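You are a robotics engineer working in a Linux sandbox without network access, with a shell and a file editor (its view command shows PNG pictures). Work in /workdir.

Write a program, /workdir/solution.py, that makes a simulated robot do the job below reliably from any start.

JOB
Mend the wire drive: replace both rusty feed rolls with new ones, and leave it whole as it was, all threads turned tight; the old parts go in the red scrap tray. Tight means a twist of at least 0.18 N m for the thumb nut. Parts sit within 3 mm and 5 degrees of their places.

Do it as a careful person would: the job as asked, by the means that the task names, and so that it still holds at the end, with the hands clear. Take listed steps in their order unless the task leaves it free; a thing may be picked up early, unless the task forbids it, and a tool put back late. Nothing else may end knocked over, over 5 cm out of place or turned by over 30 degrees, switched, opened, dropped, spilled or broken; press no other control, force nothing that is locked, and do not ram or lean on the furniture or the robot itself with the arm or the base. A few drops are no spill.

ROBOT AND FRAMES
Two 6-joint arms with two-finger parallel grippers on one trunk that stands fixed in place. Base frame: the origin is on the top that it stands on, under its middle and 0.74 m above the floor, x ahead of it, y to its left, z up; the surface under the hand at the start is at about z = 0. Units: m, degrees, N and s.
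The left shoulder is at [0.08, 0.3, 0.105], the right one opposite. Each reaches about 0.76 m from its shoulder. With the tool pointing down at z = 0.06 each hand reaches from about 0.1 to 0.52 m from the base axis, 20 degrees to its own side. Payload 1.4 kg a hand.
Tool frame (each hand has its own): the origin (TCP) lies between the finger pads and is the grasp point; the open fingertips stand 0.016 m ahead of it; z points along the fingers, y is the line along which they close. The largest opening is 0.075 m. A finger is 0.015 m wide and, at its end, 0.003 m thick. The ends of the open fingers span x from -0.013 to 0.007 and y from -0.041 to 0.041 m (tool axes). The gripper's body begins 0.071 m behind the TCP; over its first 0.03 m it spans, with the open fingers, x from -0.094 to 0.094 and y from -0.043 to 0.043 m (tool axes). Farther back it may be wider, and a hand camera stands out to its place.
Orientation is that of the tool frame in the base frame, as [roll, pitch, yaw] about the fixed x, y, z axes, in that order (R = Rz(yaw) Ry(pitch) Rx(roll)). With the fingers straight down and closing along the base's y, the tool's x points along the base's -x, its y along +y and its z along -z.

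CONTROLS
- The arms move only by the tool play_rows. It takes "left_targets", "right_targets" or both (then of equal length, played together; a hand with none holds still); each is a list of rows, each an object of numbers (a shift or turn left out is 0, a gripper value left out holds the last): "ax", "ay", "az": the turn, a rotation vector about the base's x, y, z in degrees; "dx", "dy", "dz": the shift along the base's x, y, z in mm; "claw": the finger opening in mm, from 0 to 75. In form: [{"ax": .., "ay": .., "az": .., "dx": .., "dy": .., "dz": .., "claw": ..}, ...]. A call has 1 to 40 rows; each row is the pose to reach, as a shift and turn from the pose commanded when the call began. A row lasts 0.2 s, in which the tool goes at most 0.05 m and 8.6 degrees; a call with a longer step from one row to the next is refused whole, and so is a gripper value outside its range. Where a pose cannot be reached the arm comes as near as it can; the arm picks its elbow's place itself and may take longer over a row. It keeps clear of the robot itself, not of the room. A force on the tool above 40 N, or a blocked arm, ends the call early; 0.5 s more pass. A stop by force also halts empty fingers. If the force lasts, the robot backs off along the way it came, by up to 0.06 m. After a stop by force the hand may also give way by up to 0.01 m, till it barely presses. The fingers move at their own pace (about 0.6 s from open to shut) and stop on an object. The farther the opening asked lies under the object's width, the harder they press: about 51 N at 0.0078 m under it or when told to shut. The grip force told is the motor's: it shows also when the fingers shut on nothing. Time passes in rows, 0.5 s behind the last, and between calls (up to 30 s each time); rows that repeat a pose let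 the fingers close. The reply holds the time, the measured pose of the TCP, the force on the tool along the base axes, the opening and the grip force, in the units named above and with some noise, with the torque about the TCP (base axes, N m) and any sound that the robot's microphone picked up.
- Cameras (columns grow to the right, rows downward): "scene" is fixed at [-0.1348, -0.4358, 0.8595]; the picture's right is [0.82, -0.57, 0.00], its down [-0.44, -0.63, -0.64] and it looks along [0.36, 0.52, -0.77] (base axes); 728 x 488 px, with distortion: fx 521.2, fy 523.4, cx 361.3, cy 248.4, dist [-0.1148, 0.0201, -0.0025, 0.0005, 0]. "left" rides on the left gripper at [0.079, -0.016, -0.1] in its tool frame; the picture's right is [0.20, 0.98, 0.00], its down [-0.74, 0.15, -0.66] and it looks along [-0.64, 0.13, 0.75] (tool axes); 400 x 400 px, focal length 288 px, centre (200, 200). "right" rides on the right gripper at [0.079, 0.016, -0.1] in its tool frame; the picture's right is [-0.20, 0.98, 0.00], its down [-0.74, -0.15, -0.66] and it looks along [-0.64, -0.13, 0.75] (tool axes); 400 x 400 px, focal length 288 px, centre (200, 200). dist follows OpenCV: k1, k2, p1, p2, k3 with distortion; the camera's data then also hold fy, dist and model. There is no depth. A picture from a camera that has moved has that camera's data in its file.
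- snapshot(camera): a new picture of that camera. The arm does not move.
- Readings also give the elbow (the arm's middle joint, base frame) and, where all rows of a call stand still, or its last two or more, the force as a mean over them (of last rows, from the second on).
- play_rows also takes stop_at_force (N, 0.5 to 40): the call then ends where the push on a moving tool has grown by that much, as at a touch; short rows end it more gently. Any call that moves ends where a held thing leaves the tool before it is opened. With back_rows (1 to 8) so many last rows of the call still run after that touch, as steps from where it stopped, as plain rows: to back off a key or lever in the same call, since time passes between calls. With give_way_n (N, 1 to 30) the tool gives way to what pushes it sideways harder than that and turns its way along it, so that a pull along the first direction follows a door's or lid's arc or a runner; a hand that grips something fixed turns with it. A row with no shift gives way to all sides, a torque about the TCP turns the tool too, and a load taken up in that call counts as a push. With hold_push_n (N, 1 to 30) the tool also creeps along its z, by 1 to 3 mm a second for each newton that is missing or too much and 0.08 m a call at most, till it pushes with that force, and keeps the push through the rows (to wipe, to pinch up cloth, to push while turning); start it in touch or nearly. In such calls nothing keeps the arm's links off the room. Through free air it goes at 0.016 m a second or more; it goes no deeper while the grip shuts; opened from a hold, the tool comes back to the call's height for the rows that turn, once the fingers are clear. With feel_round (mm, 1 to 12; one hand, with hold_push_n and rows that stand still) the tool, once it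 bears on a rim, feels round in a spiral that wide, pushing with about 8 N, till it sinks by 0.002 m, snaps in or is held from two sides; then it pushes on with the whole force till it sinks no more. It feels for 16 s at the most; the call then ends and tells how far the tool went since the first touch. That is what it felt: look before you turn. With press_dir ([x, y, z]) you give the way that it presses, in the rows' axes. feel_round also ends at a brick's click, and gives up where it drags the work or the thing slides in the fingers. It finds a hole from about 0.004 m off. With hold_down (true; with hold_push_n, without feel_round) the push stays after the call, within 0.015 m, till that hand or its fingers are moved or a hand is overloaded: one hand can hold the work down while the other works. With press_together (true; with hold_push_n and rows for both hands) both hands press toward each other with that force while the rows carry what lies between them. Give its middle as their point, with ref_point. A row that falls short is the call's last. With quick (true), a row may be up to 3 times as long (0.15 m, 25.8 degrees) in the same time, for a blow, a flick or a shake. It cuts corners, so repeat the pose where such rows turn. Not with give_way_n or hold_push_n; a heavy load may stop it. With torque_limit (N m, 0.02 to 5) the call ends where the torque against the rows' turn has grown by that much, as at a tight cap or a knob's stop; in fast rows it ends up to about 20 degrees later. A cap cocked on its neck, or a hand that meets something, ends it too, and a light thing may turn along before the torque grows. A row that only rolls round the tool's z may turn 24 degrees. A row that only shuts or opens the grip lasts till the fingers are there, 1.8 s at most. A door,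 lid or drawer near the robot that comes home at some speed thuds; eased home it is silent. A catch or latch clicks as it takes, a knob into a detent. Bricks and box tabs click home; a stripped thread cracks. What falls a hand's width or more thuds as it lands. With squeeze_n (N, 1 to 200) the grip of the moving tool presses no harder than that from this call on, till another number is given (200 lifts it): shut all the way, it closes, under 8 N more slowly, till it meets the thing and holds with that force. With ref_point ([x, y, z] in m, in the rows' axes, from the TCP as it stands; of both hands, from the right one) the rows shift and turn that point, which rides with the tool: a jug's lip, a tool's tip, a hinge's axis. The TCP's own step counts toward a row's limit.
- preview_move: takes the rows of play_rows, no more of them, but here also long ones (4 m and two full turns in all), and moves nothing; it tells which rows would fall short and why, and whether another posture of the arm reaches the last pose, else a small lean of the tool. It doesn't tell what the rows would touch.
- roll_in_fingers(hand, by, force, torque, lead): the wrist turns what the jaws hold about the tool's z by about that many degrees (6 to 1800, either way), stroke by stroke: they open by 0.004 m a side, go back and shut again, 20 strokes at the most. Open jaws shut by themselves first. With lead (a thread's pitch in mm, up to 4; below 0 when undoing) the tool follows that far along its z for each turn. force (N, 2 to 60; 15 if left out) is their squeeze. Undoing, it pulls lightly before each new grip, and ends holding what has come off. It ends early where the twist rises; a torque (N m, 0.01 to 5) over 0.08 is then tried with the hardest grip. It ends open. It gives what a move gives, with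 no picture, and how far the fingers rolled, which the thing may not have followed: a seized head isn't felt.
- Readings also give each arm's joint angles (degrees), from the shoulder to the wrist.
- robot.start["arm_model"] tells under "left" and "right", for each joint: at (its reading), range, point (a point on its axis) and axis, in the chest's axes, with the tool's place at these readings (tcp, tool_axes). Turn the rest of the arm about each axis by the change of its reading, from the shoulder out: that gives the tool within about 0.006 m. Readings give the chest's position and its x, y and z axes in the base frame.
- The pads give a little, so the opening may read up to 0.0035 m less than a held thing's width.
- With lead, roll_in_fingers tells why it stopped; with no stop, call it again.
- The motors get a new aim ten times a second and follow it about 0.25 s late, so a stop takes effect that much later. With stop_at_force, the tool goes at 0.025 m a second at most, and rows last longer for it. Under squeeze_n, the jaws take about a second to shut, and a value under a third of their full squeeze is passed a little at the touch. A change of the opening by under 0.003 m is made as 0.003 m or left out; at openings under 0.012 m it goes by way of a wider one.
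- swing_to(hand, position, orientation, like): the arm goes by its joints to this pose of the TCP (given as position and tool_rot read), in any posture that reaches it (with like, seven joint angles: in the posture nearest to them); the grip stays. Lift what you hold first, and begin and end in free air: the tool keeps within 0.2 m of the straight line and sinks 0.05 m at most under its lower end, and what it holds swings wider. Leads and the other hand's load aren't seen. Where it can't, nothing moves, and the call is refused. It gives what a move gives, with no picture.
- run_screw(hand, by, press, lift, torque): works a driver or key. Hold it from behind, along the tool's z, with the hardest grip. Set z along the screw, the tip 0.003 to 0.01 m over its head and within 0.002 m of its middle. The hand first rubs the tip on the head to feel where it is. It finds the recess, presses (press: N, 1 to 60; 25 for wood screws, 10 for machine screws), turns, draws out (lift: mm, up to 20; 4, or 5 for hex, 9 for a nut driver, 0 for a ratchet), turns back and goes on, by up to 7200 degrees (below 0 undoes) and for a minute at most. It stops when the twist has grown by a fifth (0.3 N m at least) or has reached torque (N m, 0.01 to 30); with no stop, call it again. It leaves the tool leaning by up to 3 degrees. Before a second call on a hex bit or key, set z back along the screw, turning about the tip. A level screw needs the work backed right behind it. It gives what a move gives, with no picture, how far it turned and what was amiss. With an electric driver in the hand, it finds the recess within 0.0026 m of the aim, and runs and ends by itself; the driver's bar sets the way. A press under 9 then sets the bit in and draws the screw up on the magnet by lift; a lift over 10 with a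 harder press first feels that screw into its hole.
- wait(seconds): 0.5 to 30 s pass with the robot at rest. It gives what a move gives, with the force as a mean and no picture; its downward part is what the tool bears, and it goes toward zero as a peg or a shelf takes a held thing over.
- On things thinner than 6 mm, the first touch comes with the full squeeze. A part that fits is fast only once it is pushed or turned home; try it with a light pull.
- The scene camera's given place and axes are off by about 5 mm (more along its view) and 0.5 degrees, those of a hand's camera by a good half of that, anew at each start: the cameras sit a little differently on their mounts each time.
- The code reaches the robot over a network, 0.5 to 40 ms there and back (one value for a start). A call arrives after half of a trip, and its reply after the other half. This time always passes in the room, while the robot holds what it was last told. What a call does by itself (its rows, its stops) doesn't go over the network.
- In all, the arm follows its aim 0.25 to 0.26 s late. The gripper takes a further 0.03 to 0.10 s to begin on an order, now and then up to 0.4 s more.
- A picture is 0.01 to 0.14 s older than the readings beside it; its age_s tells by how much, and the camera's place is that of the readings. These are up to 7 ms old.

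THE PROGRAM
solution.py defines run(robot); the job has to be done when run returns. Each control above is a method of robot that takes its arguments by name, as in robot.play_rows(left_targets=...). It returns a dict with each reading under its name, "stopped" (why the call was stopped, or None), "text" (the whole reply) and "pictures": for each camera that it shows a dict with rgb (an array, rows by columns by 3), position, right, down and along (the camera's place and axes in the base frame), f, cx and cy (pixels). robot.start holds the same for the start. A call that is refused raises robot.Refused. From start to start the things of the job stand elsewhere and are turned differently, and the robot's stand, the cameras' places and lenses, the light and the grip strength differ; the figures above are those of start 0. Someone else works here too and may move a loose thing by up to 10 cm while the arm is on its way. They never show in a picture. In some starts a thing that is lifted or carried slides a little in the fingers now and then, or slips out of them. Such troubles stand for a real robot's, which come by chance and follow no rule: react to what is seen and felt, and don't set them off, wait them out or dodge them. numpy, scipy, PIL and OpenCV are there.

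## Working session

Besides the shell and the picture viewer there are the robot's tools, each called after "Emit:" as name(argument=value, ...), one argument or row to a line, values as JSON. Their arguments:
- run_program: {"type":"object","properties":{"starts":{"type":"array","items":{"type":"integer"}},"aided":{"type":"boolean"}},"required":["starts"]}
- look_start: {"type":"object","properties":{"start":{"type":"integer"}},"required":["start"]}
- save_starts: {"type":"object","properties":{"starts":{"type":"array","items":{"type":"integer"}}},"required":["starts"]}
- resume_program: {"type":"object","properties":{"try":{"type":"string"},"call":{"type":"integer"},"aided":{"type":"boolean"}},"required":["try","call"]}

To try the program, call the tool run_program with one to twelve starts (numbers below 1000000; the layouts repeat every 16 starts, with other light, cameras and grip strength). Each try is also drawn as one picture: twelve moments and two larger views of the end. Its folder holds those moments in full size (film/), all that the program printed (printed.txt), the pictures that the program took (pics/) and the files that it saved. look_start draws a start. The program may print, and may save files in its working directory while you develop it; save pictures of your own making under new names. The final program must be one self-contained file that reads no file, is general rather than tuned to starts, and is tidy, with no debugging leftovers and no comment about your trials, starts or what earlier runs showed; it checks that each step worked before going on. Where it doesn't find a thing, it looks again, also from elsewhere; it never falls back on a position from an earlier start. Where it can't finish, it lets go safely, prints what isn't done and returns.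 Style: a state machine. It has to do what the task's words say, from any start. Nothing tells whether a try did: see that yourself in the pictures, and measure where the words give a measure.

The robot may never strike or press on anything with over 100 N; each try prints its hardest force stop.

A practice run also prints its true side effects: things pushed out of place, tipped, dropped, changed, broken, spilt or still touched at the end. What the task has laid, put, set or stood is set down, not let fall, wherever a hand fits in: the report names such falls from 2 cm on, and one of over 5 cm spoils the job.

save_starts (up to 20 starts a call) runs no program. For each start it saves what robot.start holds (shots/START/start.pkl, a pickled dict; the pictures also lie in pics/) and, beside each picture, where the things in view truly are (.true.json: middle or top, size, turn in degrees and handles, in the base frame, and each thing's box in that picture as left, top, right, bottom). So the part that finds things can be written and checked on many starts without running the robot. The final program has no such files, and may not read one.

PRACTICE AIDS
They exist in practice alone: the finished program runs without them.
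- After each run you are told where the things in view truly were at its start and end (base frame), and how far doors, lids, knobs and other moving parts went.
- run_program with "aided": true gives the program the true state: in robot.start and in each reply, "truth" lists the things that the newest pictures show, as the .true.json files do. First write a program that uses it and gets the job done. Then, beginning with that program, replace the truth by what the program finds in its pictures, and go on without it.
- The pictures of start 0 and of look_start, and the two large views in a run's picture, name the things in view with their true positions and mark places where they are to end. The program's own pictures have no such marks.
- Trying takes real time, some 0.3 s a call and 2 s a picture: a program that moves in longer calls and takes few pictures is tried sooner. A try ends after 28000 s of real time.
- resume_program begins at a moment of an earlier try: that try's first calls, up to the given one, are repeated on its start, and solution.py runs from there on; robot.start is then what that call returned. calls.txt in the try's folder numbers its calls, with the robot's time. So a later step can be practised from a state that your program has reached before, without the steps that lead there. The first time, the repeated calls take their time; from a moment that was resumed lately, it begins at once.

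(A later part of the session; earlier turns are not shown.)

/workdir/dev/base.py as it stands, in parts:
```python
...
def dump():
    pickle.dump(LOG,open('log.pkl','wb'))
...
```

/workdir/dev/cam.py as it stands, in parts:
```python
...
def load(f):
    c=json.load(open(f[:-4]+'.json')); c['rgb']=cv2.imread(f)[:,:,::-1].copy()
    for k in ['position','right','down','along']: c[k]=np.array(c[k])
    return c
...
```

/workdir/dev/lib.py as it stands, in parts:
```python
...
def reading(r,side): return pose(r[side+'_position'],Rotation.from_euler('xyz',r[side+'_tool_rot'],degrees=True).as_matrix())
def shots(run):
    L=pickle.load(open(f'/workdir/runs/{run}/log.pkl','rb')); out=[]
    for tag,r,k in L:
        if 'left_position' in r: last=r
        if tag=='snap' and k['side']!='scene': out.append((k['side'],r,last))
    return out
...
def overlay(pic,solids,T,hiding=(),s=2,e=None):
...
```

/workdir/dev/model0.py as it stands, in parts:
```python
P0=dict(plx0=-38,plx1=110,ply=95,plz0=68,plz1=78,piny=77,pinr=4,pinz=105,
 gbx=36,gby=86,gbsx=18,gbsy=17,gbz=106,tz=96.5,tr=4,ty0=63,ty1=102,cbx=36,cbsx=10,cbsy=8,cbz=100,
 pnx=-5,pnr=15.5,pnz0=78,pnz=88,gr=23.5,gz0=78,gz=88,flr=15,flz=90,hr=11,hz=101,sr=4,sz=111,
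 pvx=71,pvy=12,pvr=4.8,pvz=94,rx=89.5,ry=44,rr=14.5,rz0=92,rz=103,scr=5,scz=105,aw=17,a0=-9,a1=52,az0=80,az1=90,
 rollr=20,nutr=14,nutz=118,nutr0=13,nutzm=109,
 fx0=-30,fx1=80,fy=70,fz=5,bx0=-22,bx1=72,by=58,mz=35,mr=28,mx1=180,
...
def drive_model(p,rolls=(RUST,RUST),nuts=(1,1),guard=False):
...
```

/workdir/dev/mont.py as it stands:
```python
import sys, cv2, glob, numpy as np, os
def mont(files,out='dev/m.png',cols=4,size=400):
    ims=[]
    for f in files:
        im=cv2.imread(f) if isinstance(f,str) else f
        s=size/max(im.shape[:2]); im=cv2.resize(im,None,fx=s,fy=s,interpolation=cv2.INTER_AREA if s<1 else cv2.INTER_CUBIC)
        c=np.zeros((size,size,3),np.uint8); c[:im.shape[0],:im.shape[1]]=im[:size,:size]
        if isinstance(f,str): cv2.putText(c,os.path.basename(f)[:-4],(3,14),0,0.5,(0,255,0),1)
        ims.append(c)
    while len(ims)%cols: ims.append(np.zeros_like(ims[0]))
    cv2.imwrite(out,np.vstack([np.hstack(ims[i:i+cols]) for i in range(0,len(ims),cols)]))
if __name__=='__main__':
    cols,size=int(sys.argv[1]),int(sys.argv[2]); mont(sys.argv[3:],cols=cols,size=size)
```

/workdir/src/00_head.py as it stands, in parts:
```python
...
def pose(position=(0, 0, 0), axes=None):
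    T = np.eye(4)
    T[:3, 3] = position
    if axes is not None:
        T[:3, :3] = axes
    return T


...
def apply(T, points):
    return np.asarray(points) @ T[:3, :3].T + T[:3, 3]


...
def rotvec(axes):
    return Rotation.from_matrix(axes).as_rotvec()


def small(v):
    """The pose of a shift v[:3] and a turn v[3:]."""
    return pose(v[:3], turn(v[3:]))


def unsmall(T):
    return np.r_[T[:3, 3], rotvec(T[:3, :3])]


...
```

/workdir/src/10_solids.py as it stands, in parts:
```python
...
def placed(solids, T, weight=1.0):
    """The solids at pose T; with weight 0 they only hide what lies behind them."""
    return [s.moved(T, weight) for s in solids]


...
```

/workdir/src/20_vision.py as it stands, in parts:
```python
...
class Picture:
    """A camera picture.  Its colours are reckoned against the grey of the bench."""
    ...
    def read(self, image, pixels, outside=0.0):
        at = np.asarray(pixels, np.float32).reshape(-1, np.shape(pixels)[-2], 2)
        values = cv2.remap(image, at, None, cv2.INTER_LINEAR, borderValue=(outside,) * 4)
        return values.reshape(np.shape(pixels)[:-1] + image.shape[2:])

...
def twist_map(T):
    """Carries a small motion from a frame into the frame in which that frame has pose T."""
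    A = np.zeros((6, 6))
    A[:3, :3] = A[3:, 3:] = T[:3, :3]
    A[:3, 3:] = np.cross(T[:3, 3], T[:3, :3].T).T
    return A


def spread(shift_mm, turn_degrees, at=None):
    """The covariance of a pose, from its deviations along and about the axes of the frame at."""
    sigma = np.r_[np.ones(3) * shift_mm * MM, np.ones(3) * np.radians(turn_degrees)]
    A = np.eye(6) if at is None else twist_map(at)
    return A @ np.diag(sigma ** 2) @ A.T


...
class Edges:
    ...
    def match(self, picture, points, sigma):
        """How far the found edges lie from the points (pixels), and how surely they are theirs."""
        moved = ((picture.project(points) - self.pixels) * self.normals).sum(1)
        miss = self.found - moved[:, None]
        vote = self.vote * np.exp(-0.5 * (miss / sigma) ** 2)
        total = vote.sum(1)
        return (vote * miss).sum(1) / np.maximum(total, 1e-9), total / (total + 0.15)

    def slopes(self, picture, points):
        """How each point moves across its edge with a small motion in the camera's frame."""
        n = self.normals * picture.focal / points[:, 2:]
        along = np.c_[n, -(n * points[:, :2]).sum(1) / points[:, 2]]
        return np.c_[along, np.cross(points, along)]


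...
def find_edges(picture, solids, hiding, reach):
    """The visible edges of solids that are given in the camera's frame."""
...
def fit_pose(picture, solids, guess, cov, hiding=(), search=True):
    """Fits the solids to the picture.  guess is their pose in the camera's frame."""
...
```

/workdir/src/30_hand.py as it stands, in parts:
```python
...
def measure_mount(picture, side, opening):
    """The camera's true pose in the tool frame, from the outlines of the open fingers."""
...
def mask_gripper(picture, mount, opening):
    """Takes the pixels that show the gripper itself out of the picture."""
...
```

View /workdir/dev/m.png

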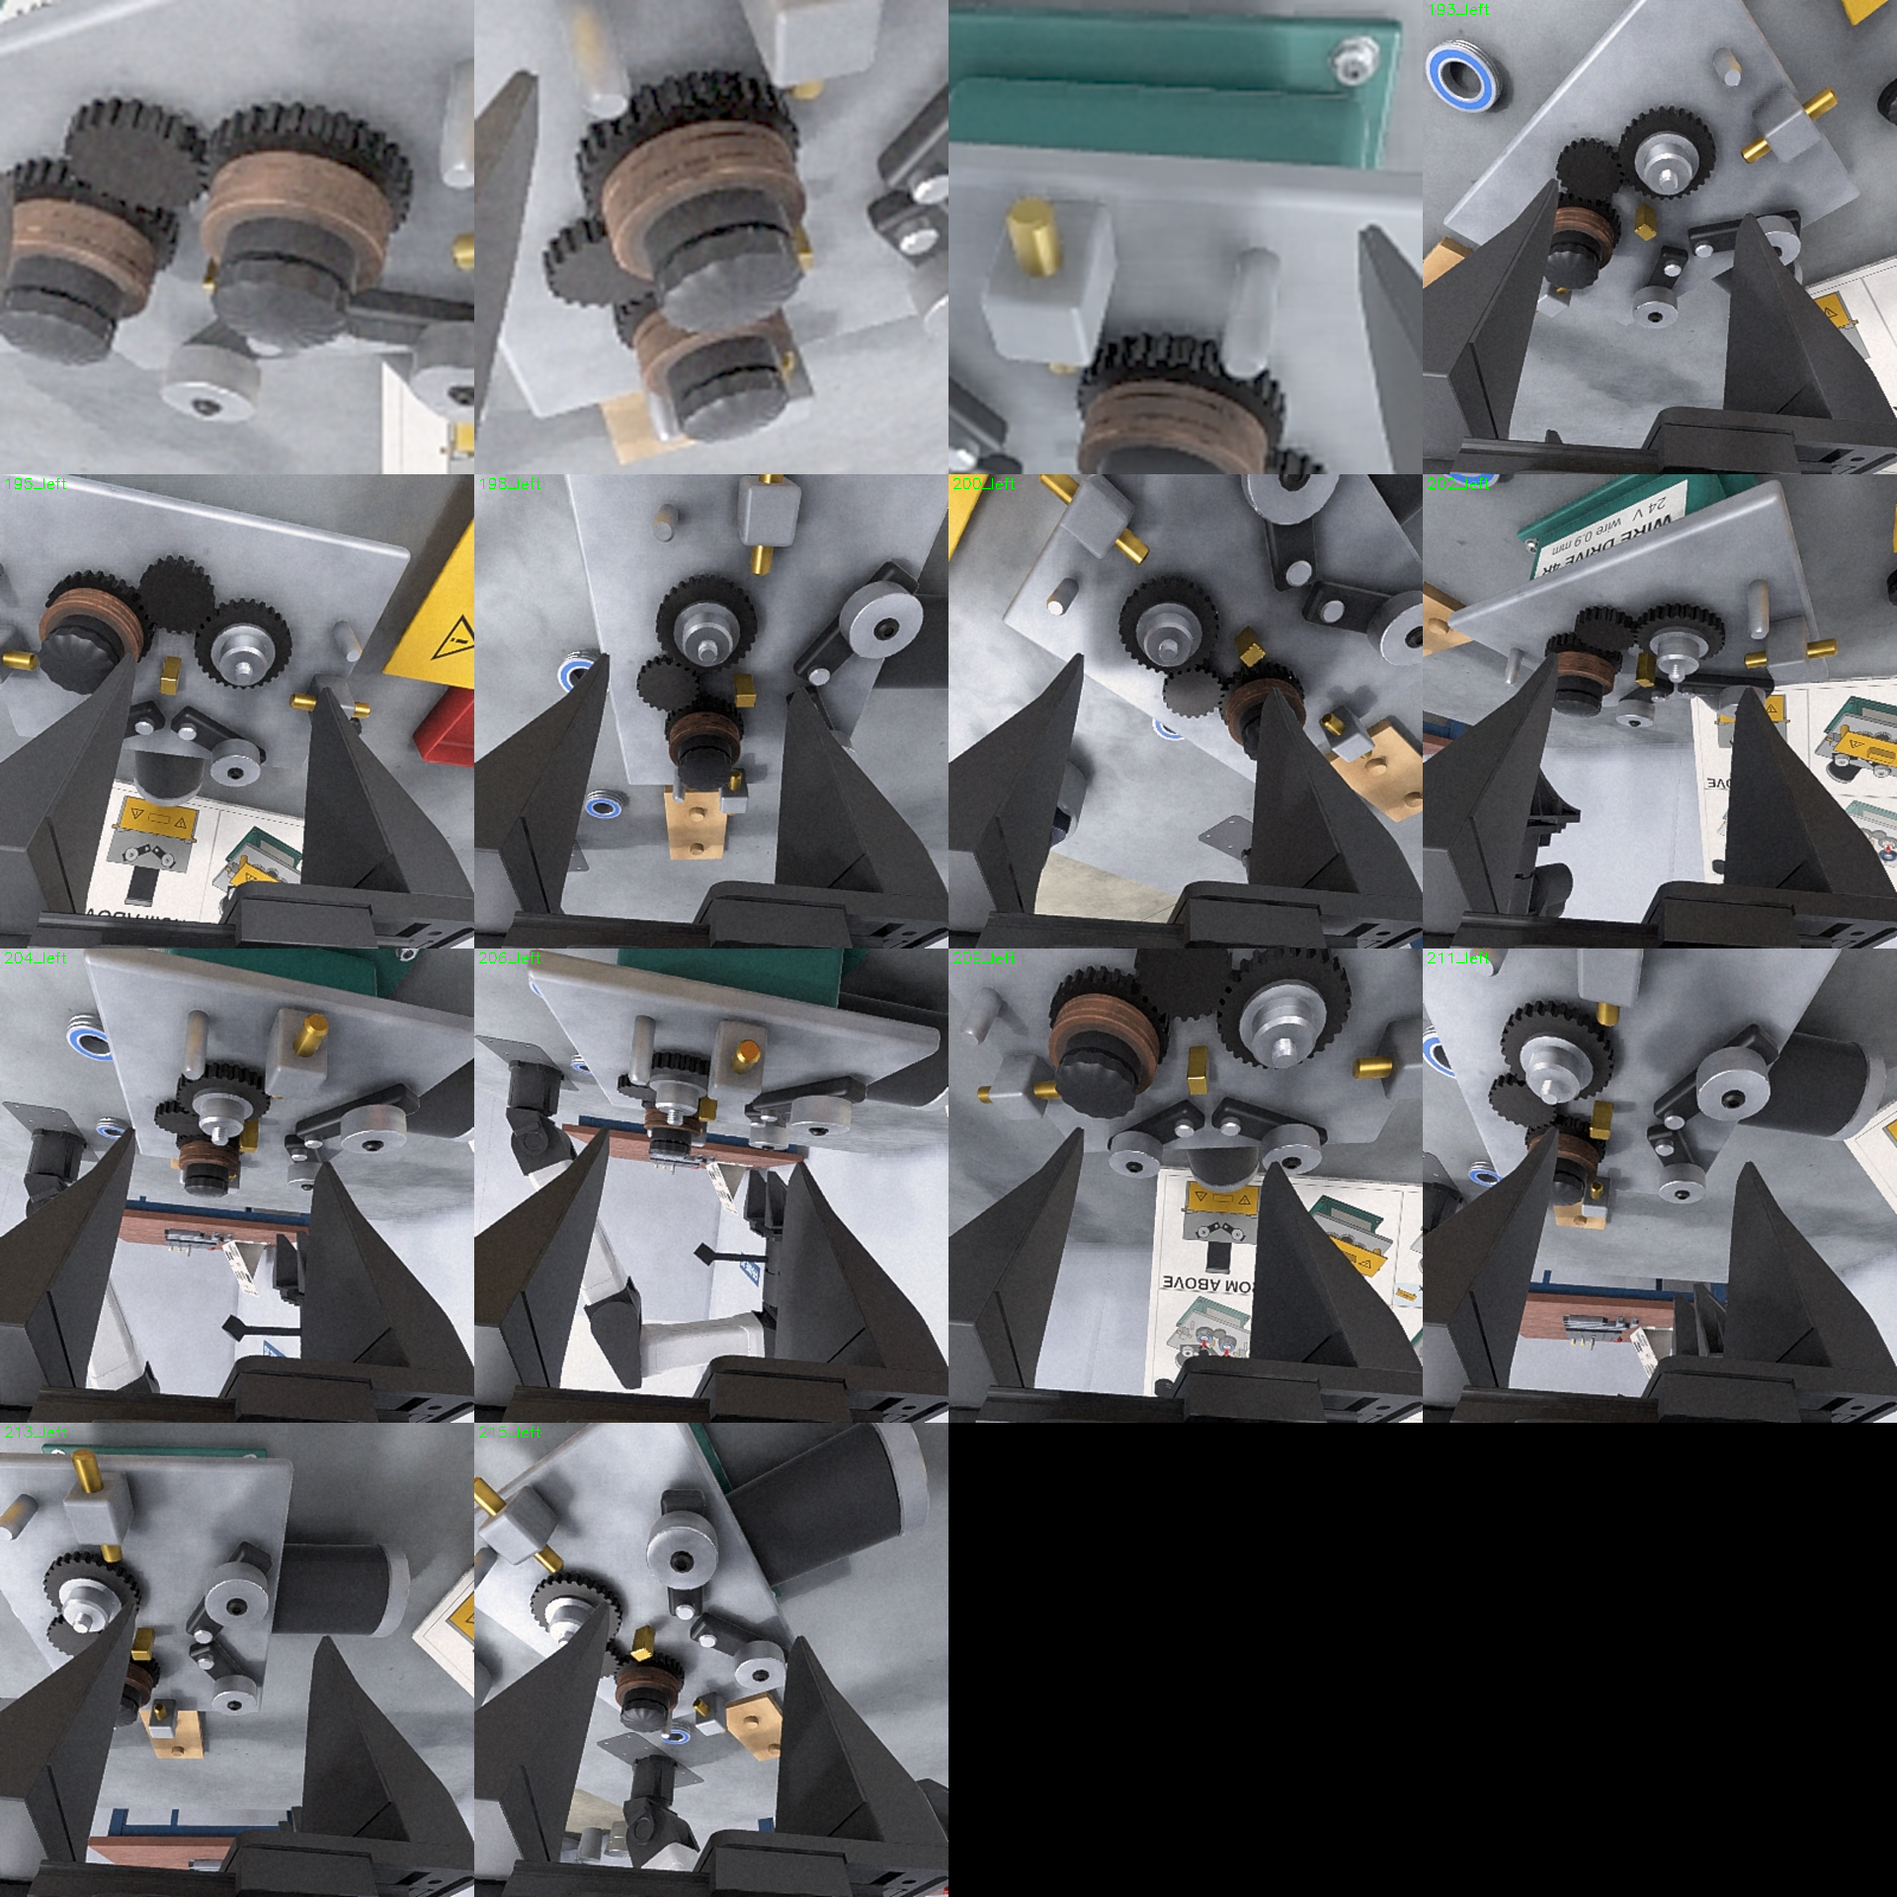

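```bash
cd /workdir; cat > dev/ba.py <<'EOF'
# generic bundle adjustment: views = list of dict(pic, model=lambda p: solids, T, G, cov, hiding)
def own_coords(solids,pts,owner):
    out=np.zeros((len(pts),4))
    for i in set(owner):
        s=solids[i]; m=owner==i; q=apply(inv(s.frame),pts[m])
        if s.is_box: out[m,:3]=q/s.size
        else:
            r=np.hypot(q[:,0],q[:,1]); bore=np.abs(r-s.size[1])<np.abs(r-s.size[0])
            out[m]=np.c_[q[:,0]/r,q[:,1]/r,q[:,2]/s.size[2],bore]
    return out
def rebuild(solids,c,owner):
    out=np.zeros((len(c),3))
    for i in set(owner):
        s=solids[i]; m=owner==i
        if s.is_box: q=c[m,:3]*s.size
        else:
            r=np.where(c[m,3]>0,s.size[1],s.size[0]); q=np.c_[c[m,0]*r,c[m,1]*r,c[m,2]*s.size[2]]
        out[m]=apply(s.frame,q)
    return out
def bundle(views,p,free,sigmas,prior=0.05):
    p=dict(p)
    for sg in sigmas:
        H=np.eye(len(free))*prior; g=np.zeros(len(free)); back=[]; ag=[]; cache={}
        for v in views:
            if v['key'] not in cache:
                cache[v['key']]=(v['model'](p),[v['model']({**p,k:p[k]+0.01}) for k in free])
            S,Sd=cache[v['key']]; T=v['T']; pic=v['pic']
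            e=find_edges(pic,placed(S,T),v.get('hiding',()),int(2*sg+3))
            if e is None: back.append(None); continue
            c=own_coords(S,apply(inv(T),e.points),e.owner); base=rebuild(S,c,e.owner)
            miss,sure=e.match(pic,e.points,sg); sl=e.slopes(pic,e.points); J=sl@twist_map(T)
            K=np.array([((sl[:,:3]@T[:3,:3])*(rebuild(s,c,e.owner)-base)).sum(1)/0.01 for s in Sd]).T
            w=sure*e.weight; A=np.linalg.inv(v['cov']); r=-A@unsmall(inv(v['G'])@T)+J.T@(w*miss)
            A=A+J.T@(J*w[:,None]); B=J.T@(K*w[:,None])
            H+=K.T@(K*w[:,None])-B.T@np.linalg.solve(A,B); g+=K.T@(w*miss)-B.T@np.linalg.solve(A,r); back.append((A,B,r))
            ag.append((w.sum()/e.weight.sum(),np.sqrt((w*miss**2).sum()/w.sum())))
        d=np.clip(np.linalg.solve(H,g),-2,2)
        for k,x in zip(free,d): p[k]+=x
        for v,b in zip(views,back):
            if b is not None: v['T']=v['T']@small(np.linalg.solve(b[0],b[2]-b[1]@d))
        print(sg,np.mean(ag,0),np.abs(d).max())
    sd=np.sqrt(np.diag(np.linalg.inv(H)))
    print(', '.join('%s=%.2f(%.2f)'%(k,p[k],s) for k,s in zip(free,sd)))
    return p
def mounts(start):
    d=pickle.load(open(f'/workdir/shots/{start}/start.pkl','rb'))
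    return {s:measure_mount(Picture(d['pictures'][s]),s,d[s+'_width'])[0] for s in ('left','right')}
def true_of(start,name):
    import json
    for f in glob.glob(f'/workdir/shots/{start}/pics/*.true.json'):
        d=json.load(open(f)); d=d if isinstance(d,list) else d.get('things',d)
        for t in d:
            if t['name']==name: return t
EOF
cat > dev/t3.py <<'EOF'
exec(open('dev/lib.py').read()); exec(open('dev/model0.py').read()); exec(open('dev/ba.py').read())
print([ (true_of(s,'roll guard') or {}).get('yaw') for s in range(32)])
views=[]
def add(run,start,key,model,sel=lambda i:True):
    M=mounts(start); D=pose(np.array(true_of(start,'roll guard')['centre'])*[1,1,0])
    for i,(side,r,last) in enumerate(shots(run)):
        if not sel(i) or last[side+'_width']<0.07: continue
        pic=Picture(r['pictures'][side]); mask_gripper(pic,M[side],last[side+'_width'])
        tool=reading(last,side); G=inv(tool@M[side])@D; cov=spread(8,3.5,inv(D)@tool)
        f=fit_pose(pic,model(P0),G,cov)
        true=D@inv(f.T)@inv(M[side])
        print(run,i,side,'%.2f %.0f'%(f.agreement,f.count),(true[:3,3]-tool[:3,3])*1e3,np.degrees(rotvec(true[:3,:3]@tool[:3,:3].T)))
        if f.count>50: views.append(dict(pic=pic,key=key,model=model,T=f.T,G=G,cov=cov,run=run,side=side,last=last,M=M[side],D=D))
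add('008_start0',0,'bare',lambda p:drive_model(p,(None,RUST),(0,1)),lambda i:i>=3)
for s in (0,1,2,3,4,8): add(f'011_start{s}',s,'guard',lambda p:drive_model(p,guard=True))
mont([overlay(v['pic'],v['model'](P0),v['T']) for v in views[12::7]][:9],cols=3,size=600)
EOF
python3 dev/t3.py
```

```text
[-90.0, -90.0, -90.0, -90.0, -90.0, -90.0, -90.0, -90.0, -90.0, -90.0, -90.0, -90.0, -90.0, -90.0, -90.0, -90.0, -90.0, -90.0, -90.0, -90.0, -90.0, -90.0, -90.0, -90.0, -90.0, -90.0, -90.0, -90.0, -90.0, -90.0, -90.0, -90.0]
008_start0 3 left 0.57 199 [-1.23 -4.45  0.44] [-0.07 -1.39 -1.1 ]
008_start0 4 left 0.59 252 [-2.13 -4.93 -1.31] [ 0.53 -1.73 -0.67]
008_start0 5 left 0.57 244 [-0.2  -5.99 -0.64] [ 0.39 -0.86 -0.6 ]
008_start0 6 left 0.51 217 [-1.79 -6.09 -0.07] [-0.63 -1.53 -0.13]
008_start0 7 left 0.53 167 [-6.62 -2.03  4.36] [ 0.74 -1.66  0.19]
008_start0 8 left 0.55 186 [-1.27 -1.11  0.59] [-0.54 -2.23 -0.49]
008_start0 9 left 0.49 145 [-1.48  0.28  0.69] [-0.02 -2.18 -0.13]
008_start0 10 left 0.56 269 [-1.34 -4.53  0.13] [ 0.16 -1.74 -0.12]
008_start0 11 left 0.52 223 [-1.7  -4.99 -0.5 ] [-0.6  -2.07 -0.57]
008_start0 12 left 0.51 185 [-2.77 -4.93 -2.12] [-2.06 -2.06 -0.17]
008_start0 13 left 0.52 196 [-1.37 -4.19 -0.38] [-0.67 -2.25  0.14]
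011_start0 0 left 0.00 0 [ 0.  0. -0.] [ 0.  0. -0.]
011_start0 3 left 0.74 265 [-0.84 -5.43  0.09] [ 0.01 -1.7  -0.1 ]
011_start0 4 left 0.70 203 [-1.13 -6.28  0.39] [-0.15 -1.23 -0.09]
011_start0 5 left 0.76 222 [-2.39 -5.29 -0.01] [ 0.28 -2.15 -0.42]
011_start0 6 left 0.75 235 [-1.57 -4.35  2.23] [ 0.12 -1.89  0.26]
011_start0 7 left 0.70 260 [-2.41 -4.52  1.93] [ 0.52 -1.58 -0.09]
011_start0 8 left 0.73 201 [-1.   -3.68  2.65] [ 0.66 -1.23  0.1 ]
011_start0 9 left 0.73 201 [-1.42 -4.31  2.7 ] [ 0.76 -1.26  0.03]
011_start0 10 right 0.00 0 [ 0.  0. -0.] [0. 0. 0.]
011_start0 13 right 0.74 288 [ -2.87 -10.07  -5.72] [-1.53  4.73 -3.12]
011_start0 14 right 0.74 275 [-1.64 -7.25 -3.41] [-1.1   4.84 -2.97]
011_start0 15 right 0.67 236 [ -1.29 -13.54  -9.07] [-2.04  5.03 -3.25]
011_start0 16 right 0.69 242 [ -4.21 -10.02  -7.76] [-1.31  5.06 -1.82]
011_start0 17 right 0.63 246 [ -1.05 -14.87 -13.18] [-1.98  4.14 -2.57]
011_start0 18 right 0.65 308 [ -0.51 -14.04 -14.2 ] [-1.79  4.12 -2.41]
011_start0 19 right 0.65 307 [  0.26 -14.52 -14.01] [-1.84  4.07 -2.62]
011_start1 0 left 0.00 0 [0. 0. 0.] [ 0. -0.  0.]
011_start1 3 left 0.72 248 [ 4.42  2.08 -2.24] [ 2.31 -0.81 -1.76]
011_start1 4 left 0.70 204 [ 4.92  1.55 -2.31] [ 2.28 -0.46 -1.76]
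011_start1 5 left 0.73 215 [ 1.35  2.18 -2.93] [ 2.41 -0.78 -1.92]
011_start1 6 left 0.73 228 [ 3.34  3.07 -3.03] [ 2.68 -0.97 -1.17]
011_start1 7 left 0.70 246 [-0.05  1.13 -3.72] [ 2.63 -0.39 -1.64]
011_start1 8 left 0.71 188 [ 1.64  1.66 -4.07] [ 2.7  -0.11 -1.44]
011_start1 9 left 0.71 187 [ 0.57  0.97 -4.28] [ 2.71 -0.11 -1.64]
011_start1 10 right 0.00 0 [ 0.  0. -0.] [0. 0. 0.]
011_start1 13 right 0.71 253 [-0.83  1.23  1.74] [ 0.74 -0.27  0.11]
011_start1 14 right 0.72 223 [-1.98  2.69  2.64] [ 0.58 -0.2   0.2 ]
011_start1 15 right 0.72 246 [-1.47  1.82  1.75] [ 1.02 -0.03  0.37]
011_start1 16 right 0.77 210 [-3.98  2.11  3.11] [ 0.56 -0.84  0.57]
011_start1 17 right 0.68 163 [-0.06  0.88  2.91] [ 1.34 -0.11  0.05]
011_start1 18 right 0.71 207 [-4.28  3.41  5.38] [0.7  0.1  0.89]
011_start1 19 right 0.76 206 [-2.09  1.31  3.1 ] [ 0.84 -0.66  0.2 ]
011_start2 0 left 0.00 0 [0. 0. 0.] [-0.  0. -0.]
011_start2 3 left 0.73 259 [-6.22 -4.51  0.17] [-1.35  0.7   1.84]
011_start2 4 left 0.70 206 [-7.34 -3.74 -1.02] [-1.16  1.46  1.69]
011_start2 5 left 0.74 241 [-5.52 -5.59  2.33] [-1.35  0.45  1.56]
011_start2 6 left 0.74 239 [-6.87 -3.69  2.44] [-1.38  0.88  1.28]
011_start2 7 left 0.72 250 [-3.51 -3.89  5.64] [-1.61  0.73  1.43]
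011_start2 8 left 0.66 197 [-8.98 -2.72 -0.64] [-1.33  0.86  1.42]
011_start2 9 left 0.72 260 [-7.91 -5.95  2.23] [-1.25  0.93  1.19]
011_start2 10 right 0.00 0 [ 0. -0.  0.] [ 0.  0. -0.]
011_start2 13 right 0.71 258 [ 3.06 -3.87 -3.65] [-2.64 -0.94 -0.61]
011_start2 14 right 0.70 212 [ 1.26 -2.64 -4.91] [-2.49 -0.98  0.08]
011_start2 15 right 0.67 211 [ 3.48 -3.37 -3.99] [-2.33 -1.19 -0.55]
011_start2 16 right 0.72 264 [ 1.37 -3.58 -4.72] [-2.55 -0.72 -0.45]
011_start2 17 right 0.62 272 [ 2.5  -3.75 -4.16] [-2.05 -2.05 -0.94]
011_start2 18 right 0.66 294 [ 1.85 -3.85 -4.97] [-1.64 -1.86 -0.66]
011_start2 19 right 0.66 292 [ 2.66 -4.05 -5.01] [-1.65 -1.87 -0.75]
011_start3 0 left 0.00 0 [ 0. -0.  0.] [ 0. -0. -0.]
011_start3 3 left 0.72 262 [ 5.49 20.9  -9.85] [5.5  6.3  1.47]
011_start3 4 left 0.32 97 [ -3.08 -10.23 -11.01] [ 4.99 -4.9   1.82]
011_start3 5 left 0.73 225 [  4.06  17.38 -10.14] [4.88 7.15 1.23]
011_start3 6 left 0.69 237 [  5.44  20.64 -16.35] [5.23 6.64 1.18]
011_start3 7 left 0.73 246 [  4.88  14.91 -15.56] [4.12 7.72 0.94]
011_start3 8 left 0.36 118 [  2.5   25.26 -20.8 ] [ 1.05 -0.44  3.24]
011_start3 9 left 0.71 282 [  4.35  19.2  -11.95] [5.26 6.61 0.94]
011_start3 10 right 0.00 0 [0. 0. 0.] [-0. -0.  0.]
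011_start3 13 right 0.73 248 [ 3.51 -0.78 -0.43] [-2.28 -1.55  2.59]
011_start3 14 right 0.75 215 [-0.04  0.33 -2.27] [-2.86 -1.53  2.78]
011_start3 15 right 0.71 200 [3.77 1.24 0.38] [-2.26 -1.61  2.65]
011_start3 16 right 0.75 222 [ 1.06  0.51 -0.66] [-2.95 -2.23  2.17]
011_start3 17 right 0.67 196 [2.5  2.21 1.03] [-2.01 -2.35  2.1 ]
011_start3 18 right 0.71 252 [-1.24  0.59 -2.78] [-2.99 -1.32  2.38]
011_start3 19 right 0.75 256 [ 3.4  -0.42  0.26] [-2.64 -1.67  2.19]
011_start4 0 left 0.00 0 [ 0.  0. -0.] [-0.  0. -0.]
011_start4 3 left 0.72 256 [-0.91  0.33 -0.54] [-0.18  0.69 -0.8 ]
011_start4 4 left 0.68 203 [-0.87 -0.08 -1.07] [-0.32  1.38 -0.7 ]
011_start4 5 left 0.72 219 [-2.74 -0.54  0.94] [-0.23  0.41 -1.14]
011_start4 6 left 0.71 207 [-1.61  0.68  0.29] [ 0.23  0.19 -0.59]
011_start4 7 left 0.71 253 [-3.31 -1.12  1.45] [-0.1   0.7  -1.24]
011_start4 8 left 0.64 189 [-2.97 -1.15 -1.28] [ 0.01  0.26 -1.15]
011_start4 9 left 0.72 257 [-2.85 -1.3   0.83] [ 0.    0.44 -1.35]
011_start4 10 right 0.00 0 [-0.  0. -0.] [-0.  0.  0.]
011_start4 13 right 0.72 259 [ 0.65 -1.9  -3.2 ] [-0.81  1.19 -1.87]
011_start4 14 right 0.71 196 [-0.33 -0.07 -2.76] [-0.68  1.15 -1.16]
011_start4 15 right 0.70 207 [-1.54 -1.56 -4.28] [-0.89  1.14 -1.85]
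011_start4 16 right 0.74 261 [-2.25 -1.11 -3.57] [-0.78  1.3  -1.08]
011_start4 17 right 0.66 241 [-1.02 -3.62 -5.24] [-0.35  0.49 -1.77]
011_start4 18 right 0.66 245 [-1.91 -3.02 -4.73] [-0.42  0.13 -1.43]
011_start4 19 right 0.66 244 [-1.41 -3.29 -5.11] [-0.36  0.28 -1.47]
011_start8 0 left 0.00 0 [ 0. -0. -0.] [ 0.  0. -0.]
011_start8 3 left 0.68 244 [ -7.07 -12.36   2.11] [-2.33 -2.14  0.1 ]
011_start8 4 left 0.72 183 [ -9.76 -14.95   2.26] [-2.18 -1.61  0.13]
011_start8 5 left 0.73 176 [ -7.1  -11.9    2.04] [-2.01 -2.59 -0.38]
011_start8 6 left 0.74 248 [ -7.96 -11.57   5.62] [-2.25 -2.23  0.17]
011_start8 7 left 0.72 246 [-6.52 -9.56  6.84] [-1.69 -2.22  0.05]
011_start8 8 left 0.36 121 [-10.05  10.2    5.55] [-2.66 -0.01  0.42]
011_start8 9 left 0.72 234 [ -8.5  -13.23   4.45] [-2.26 -2.14 -0.12]
011_start8 10 right 0.00 0 [-0. -0.  0.] [ 0.  0. -0.]
011_start8 13 right 0.69 224 [  9.28 -14.19  -5.08] [-4.66  0.71  1.  ]
011_start8 14 right 0.63 175 [  4.86 -11.37  -4.47] [-5.3   1.4   0.83]
011_start8 15 right 0.68 246 [ 10.52 -13.73  -5.85] [-4.69  0.1   1.02]
011_start8 16 right 0.72 280 [  7.67 -13.04  -9.01] [-4.71  0.37  1.09]
011_start8 17 right 0.63 298 [ 10.27 -13.    -9.42] [-4.7  -1.01  0.71]
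011_start8 18 right 0.74 237 [  4.89 -11.11  -9.74] [-4.35  1.57  1.15]
011_start8 19 right 0.73 269 [  8.52 -13.79  -6.35] [-4.56  0.65  0.88]
```

View /workdir/dev/m.png

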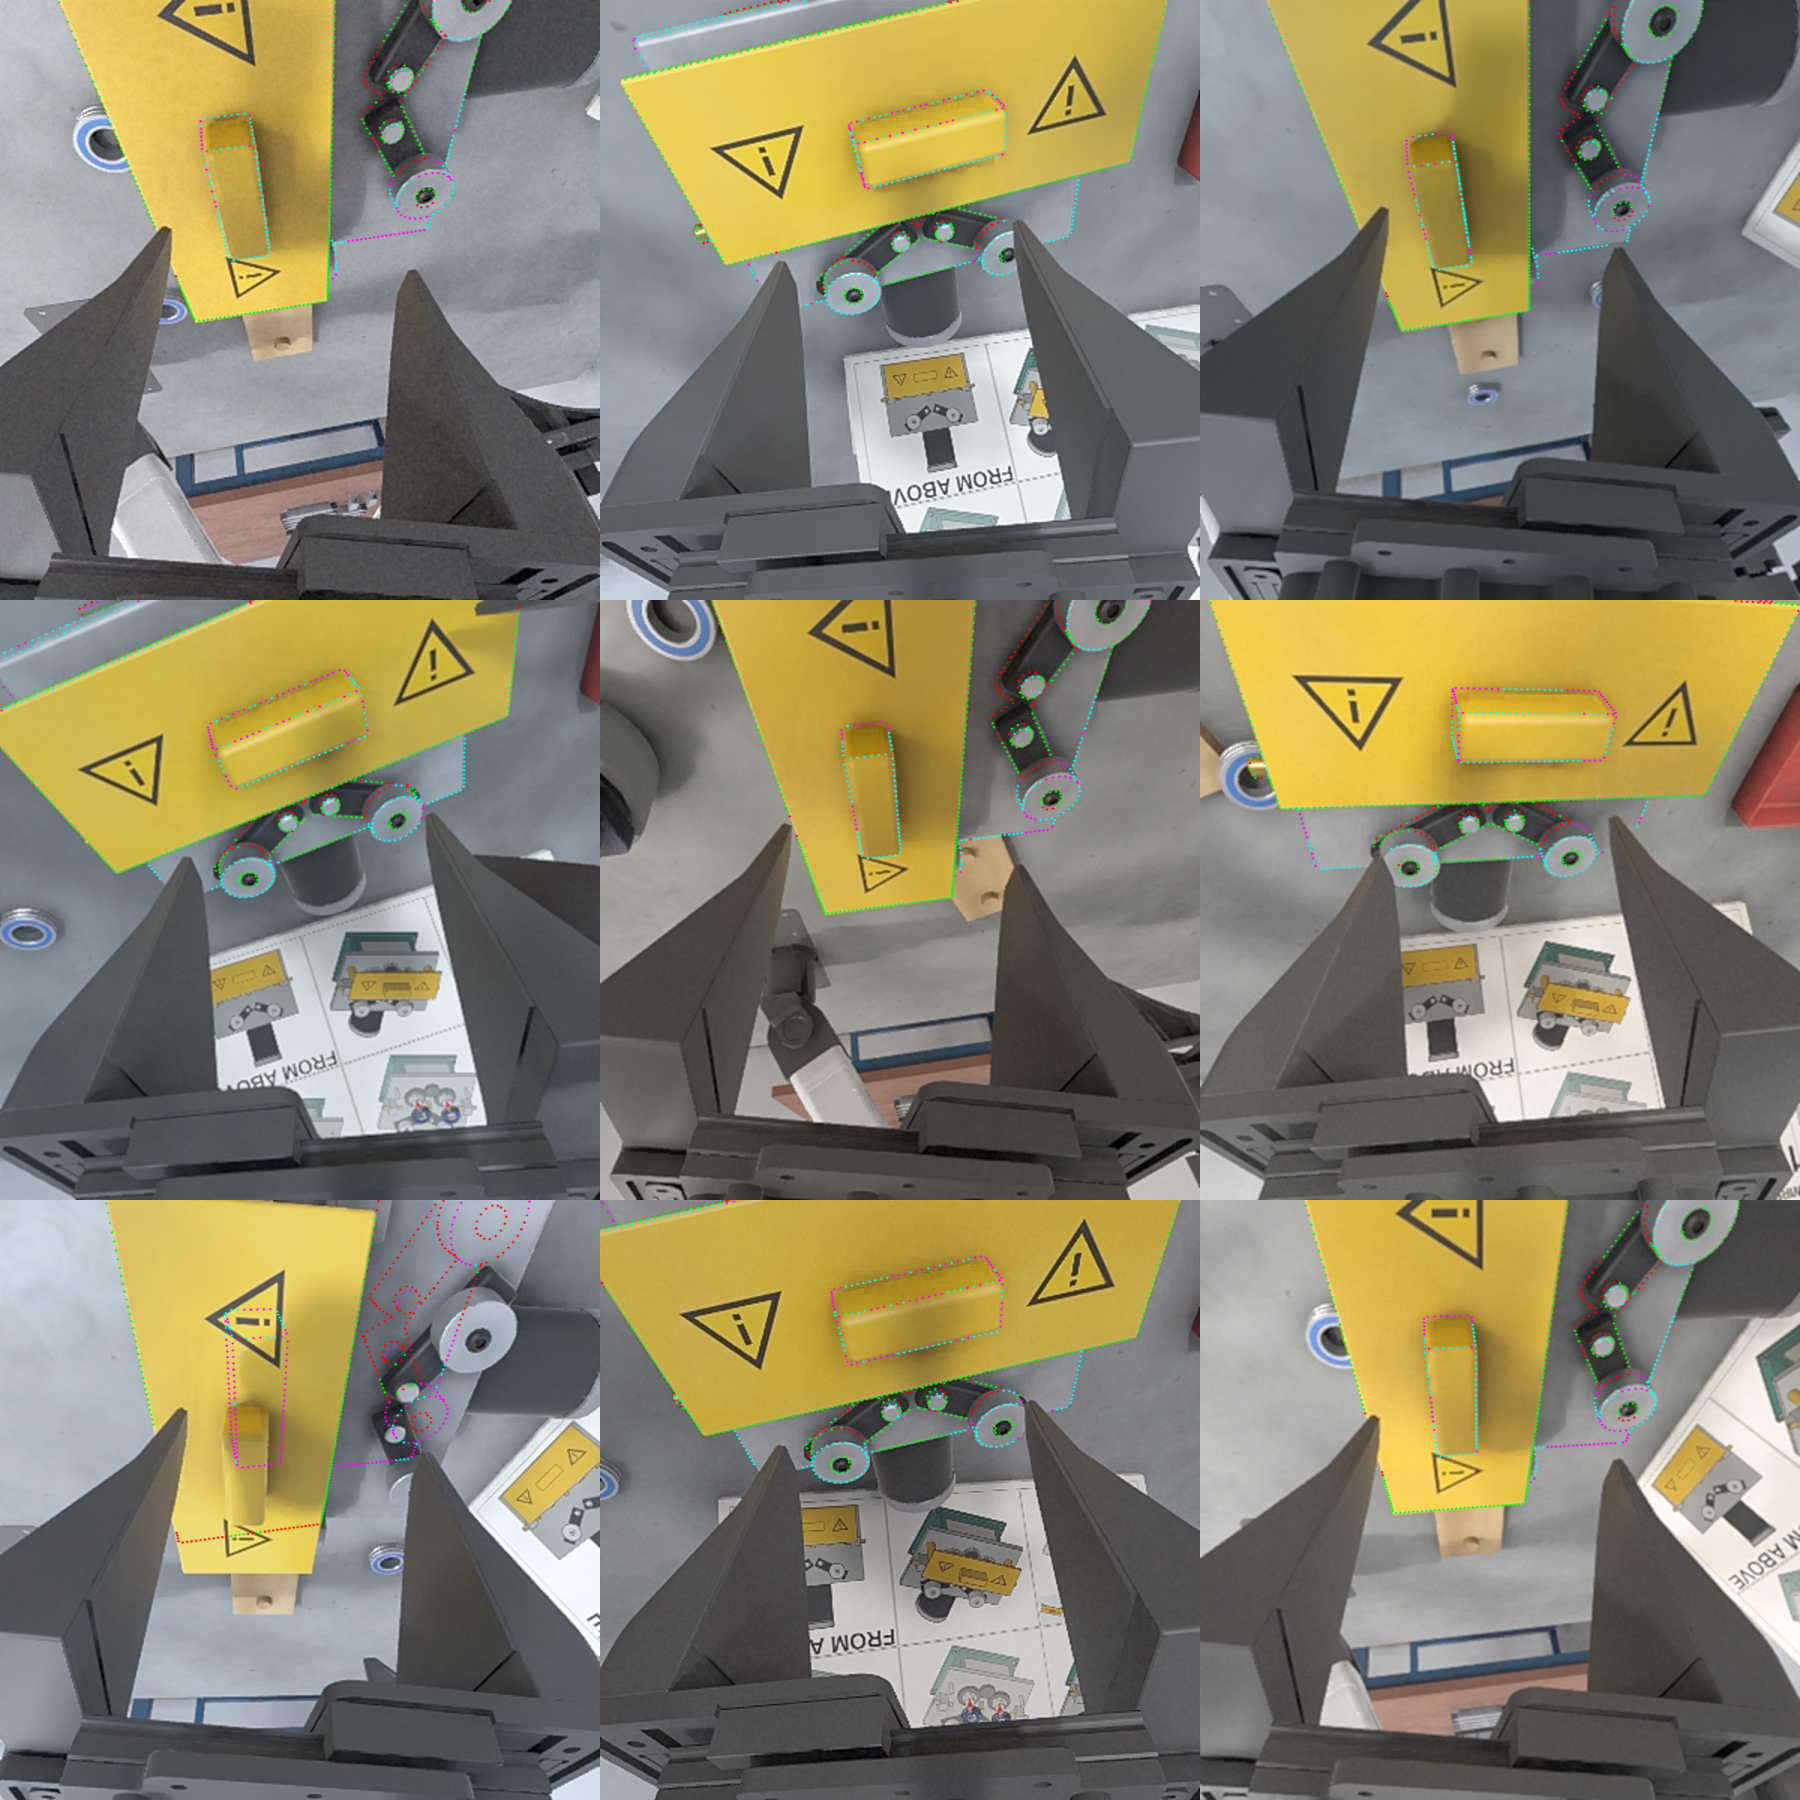

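```bash
cd /workdir; cat > dev/t4.py <<'EOF'
exec(open('dev/lib.py').read()); exec(open('dev/model0.py').read()); exec(open('dev/ba.py').read())
views=[]
def add(run,start,key,model,sel=lambda i:True,thr=0.45):
    M=mounts(start); D=pose(np.array(true_of(start,'roll guard')['centre'])*[1,1,0])
    for i,(side,r,last) in enumerate(shots(run)):
        if not sel(i) or last[side+'_width']<0.07: continue
        pic=Picture(r['pictures'][side]); mask_gripper(pic,M[side],last[side+'_width'])
        tool=reading(last,side); G=inv(tool@M[side])@D; cov=spread(8,3.5,inv(D)@tool)
        f=fit_pose(pic,model(P0),G,cov)
        if f.count>50 and f.agreement>thr: views.append(dict(pic=pic,key=key,model=model,T=f.T,G=G,cov=cov,run=run,side=side,last=last,M=M[side],D=D))
add('004_start0',0,'open',lambda p:drive_model(p))
add('008_start0',0,'bare',lambda p:drive_model(p,(None,RUST),(0,1)),lambda i:i>=3)
for s in (0,1,2,3,4,8): add(f'011_start{s}',s,'guard',lambda p:drive_model(p,guard=True),lambda i:i%2)
free=[k for k in P0 if k not in ('mz','mr','mx1','gz0','pnz0','legr','rollr')]
p=bundle(views,P0,free,(2.5,2.5,2,2,1.5,1.5,1.2,1.2,1,1,1,0.8,0.8))
pickle.dump(p,open('dev/p1.pkl','wb'))
mont([overlay(v['pic'],v['model'](p),v['T']) for v in [views[i] for i in (0,10,15,29,32,33,35,38,42)]],cols=3,size=660)
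EOF
time python3 dev/t4.py
```

```text
2.5 [0.77 1.2 ] 2.0
2.5 [0.8  0.85] 2.0
2 [0.8  0.64] 2.0
2 [0.8 0.6] 2.0
1.5 [0.79 0.54] 1.3640459791024357
1.5 [0.79 0.54] 1.890636370038186
1.2 [0.78 0.51] 0.46599623870741685
1.2 [0.78 0.5 ] 0.7841546889033143
1 [0.77 0.47] 0.7596560221447045
1 [0.77 0.45] 0.7201459330415269
1 [0.77 0.44] 0.849799759207757
0.8 [0.76 0.4 ] 0.5188267075835382
0.8 [0.76 0.39] 0.2506585094791122
plx0=-37.26(0.04), plx1=112.03(0.08), ply=94.85(0.05), plz0=68.80(0.09), plz1=76.23(0.07), piny=78.58(0.06), pinr=3.88(0.05), pinz=101.04(0.18), gbx=36.20(0.03), gby=83.22(0.05), gbsx=17.05(0.09), gbsy=17.47(0.09), gbz=102.38(0.10), tz=93.63(0.06), tr=3.57(0.02), ty0=63.01(0.05), ty1=103.57(0.06), cbx=36.12(0.04), cbsx=9.30(0.07), cbsy=7.36(0.07), cbz=96.98(0.09), pnx=-3.24(0.06), pnr=16.20(0.05), pnz=86.14(0.15), gr=22.94(0.02), gz=89.01(0.09), flr=14.99(0.03), flz=89.60(0.08), hr=10.83(0.06), hz=99.62(0.12), sr=3.16(0.13), sz=107.97(0.23), pvx=72.22(0.04), pvy=12.09(0.02), pvr=4.79(0.02), pvz=92.71(0.07), rx=90.22(0.04), ry=43.32(0.02), rr=14.91(0.02), rz0=88.61(0.07), rz=101.77(0.06), scr=4.79(0.02), scz=102.65(0.07), aw=15.97(0.04), a0=-7.26(0.04), a1=55.24(0.05), az0=79.69(0.07), az1=88.05(0.07), nutr=14.42(0.04), nutz=116.44(0.08), nutr0=14.32(0.03), nutzm=109.42(0.39), fx0=-22.65(0.13), fx1=91.94(0.56), fy=74.72(0.12), fz=0.04(0.19), bx0=-20.27(0.23), bx1=69.12(4.47), by=52.33(0.35), gdx=36.12(0.02), gdy=88.24(0.05), gdz0=124.46(0.07), gdz1=124.47(0.07), hdx=7.24(0.03), hdy=24.49(0.07), hdz=142.68(0.12)
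real	1m28.651s
user	2m25.572s
sys	0m1.902s
```

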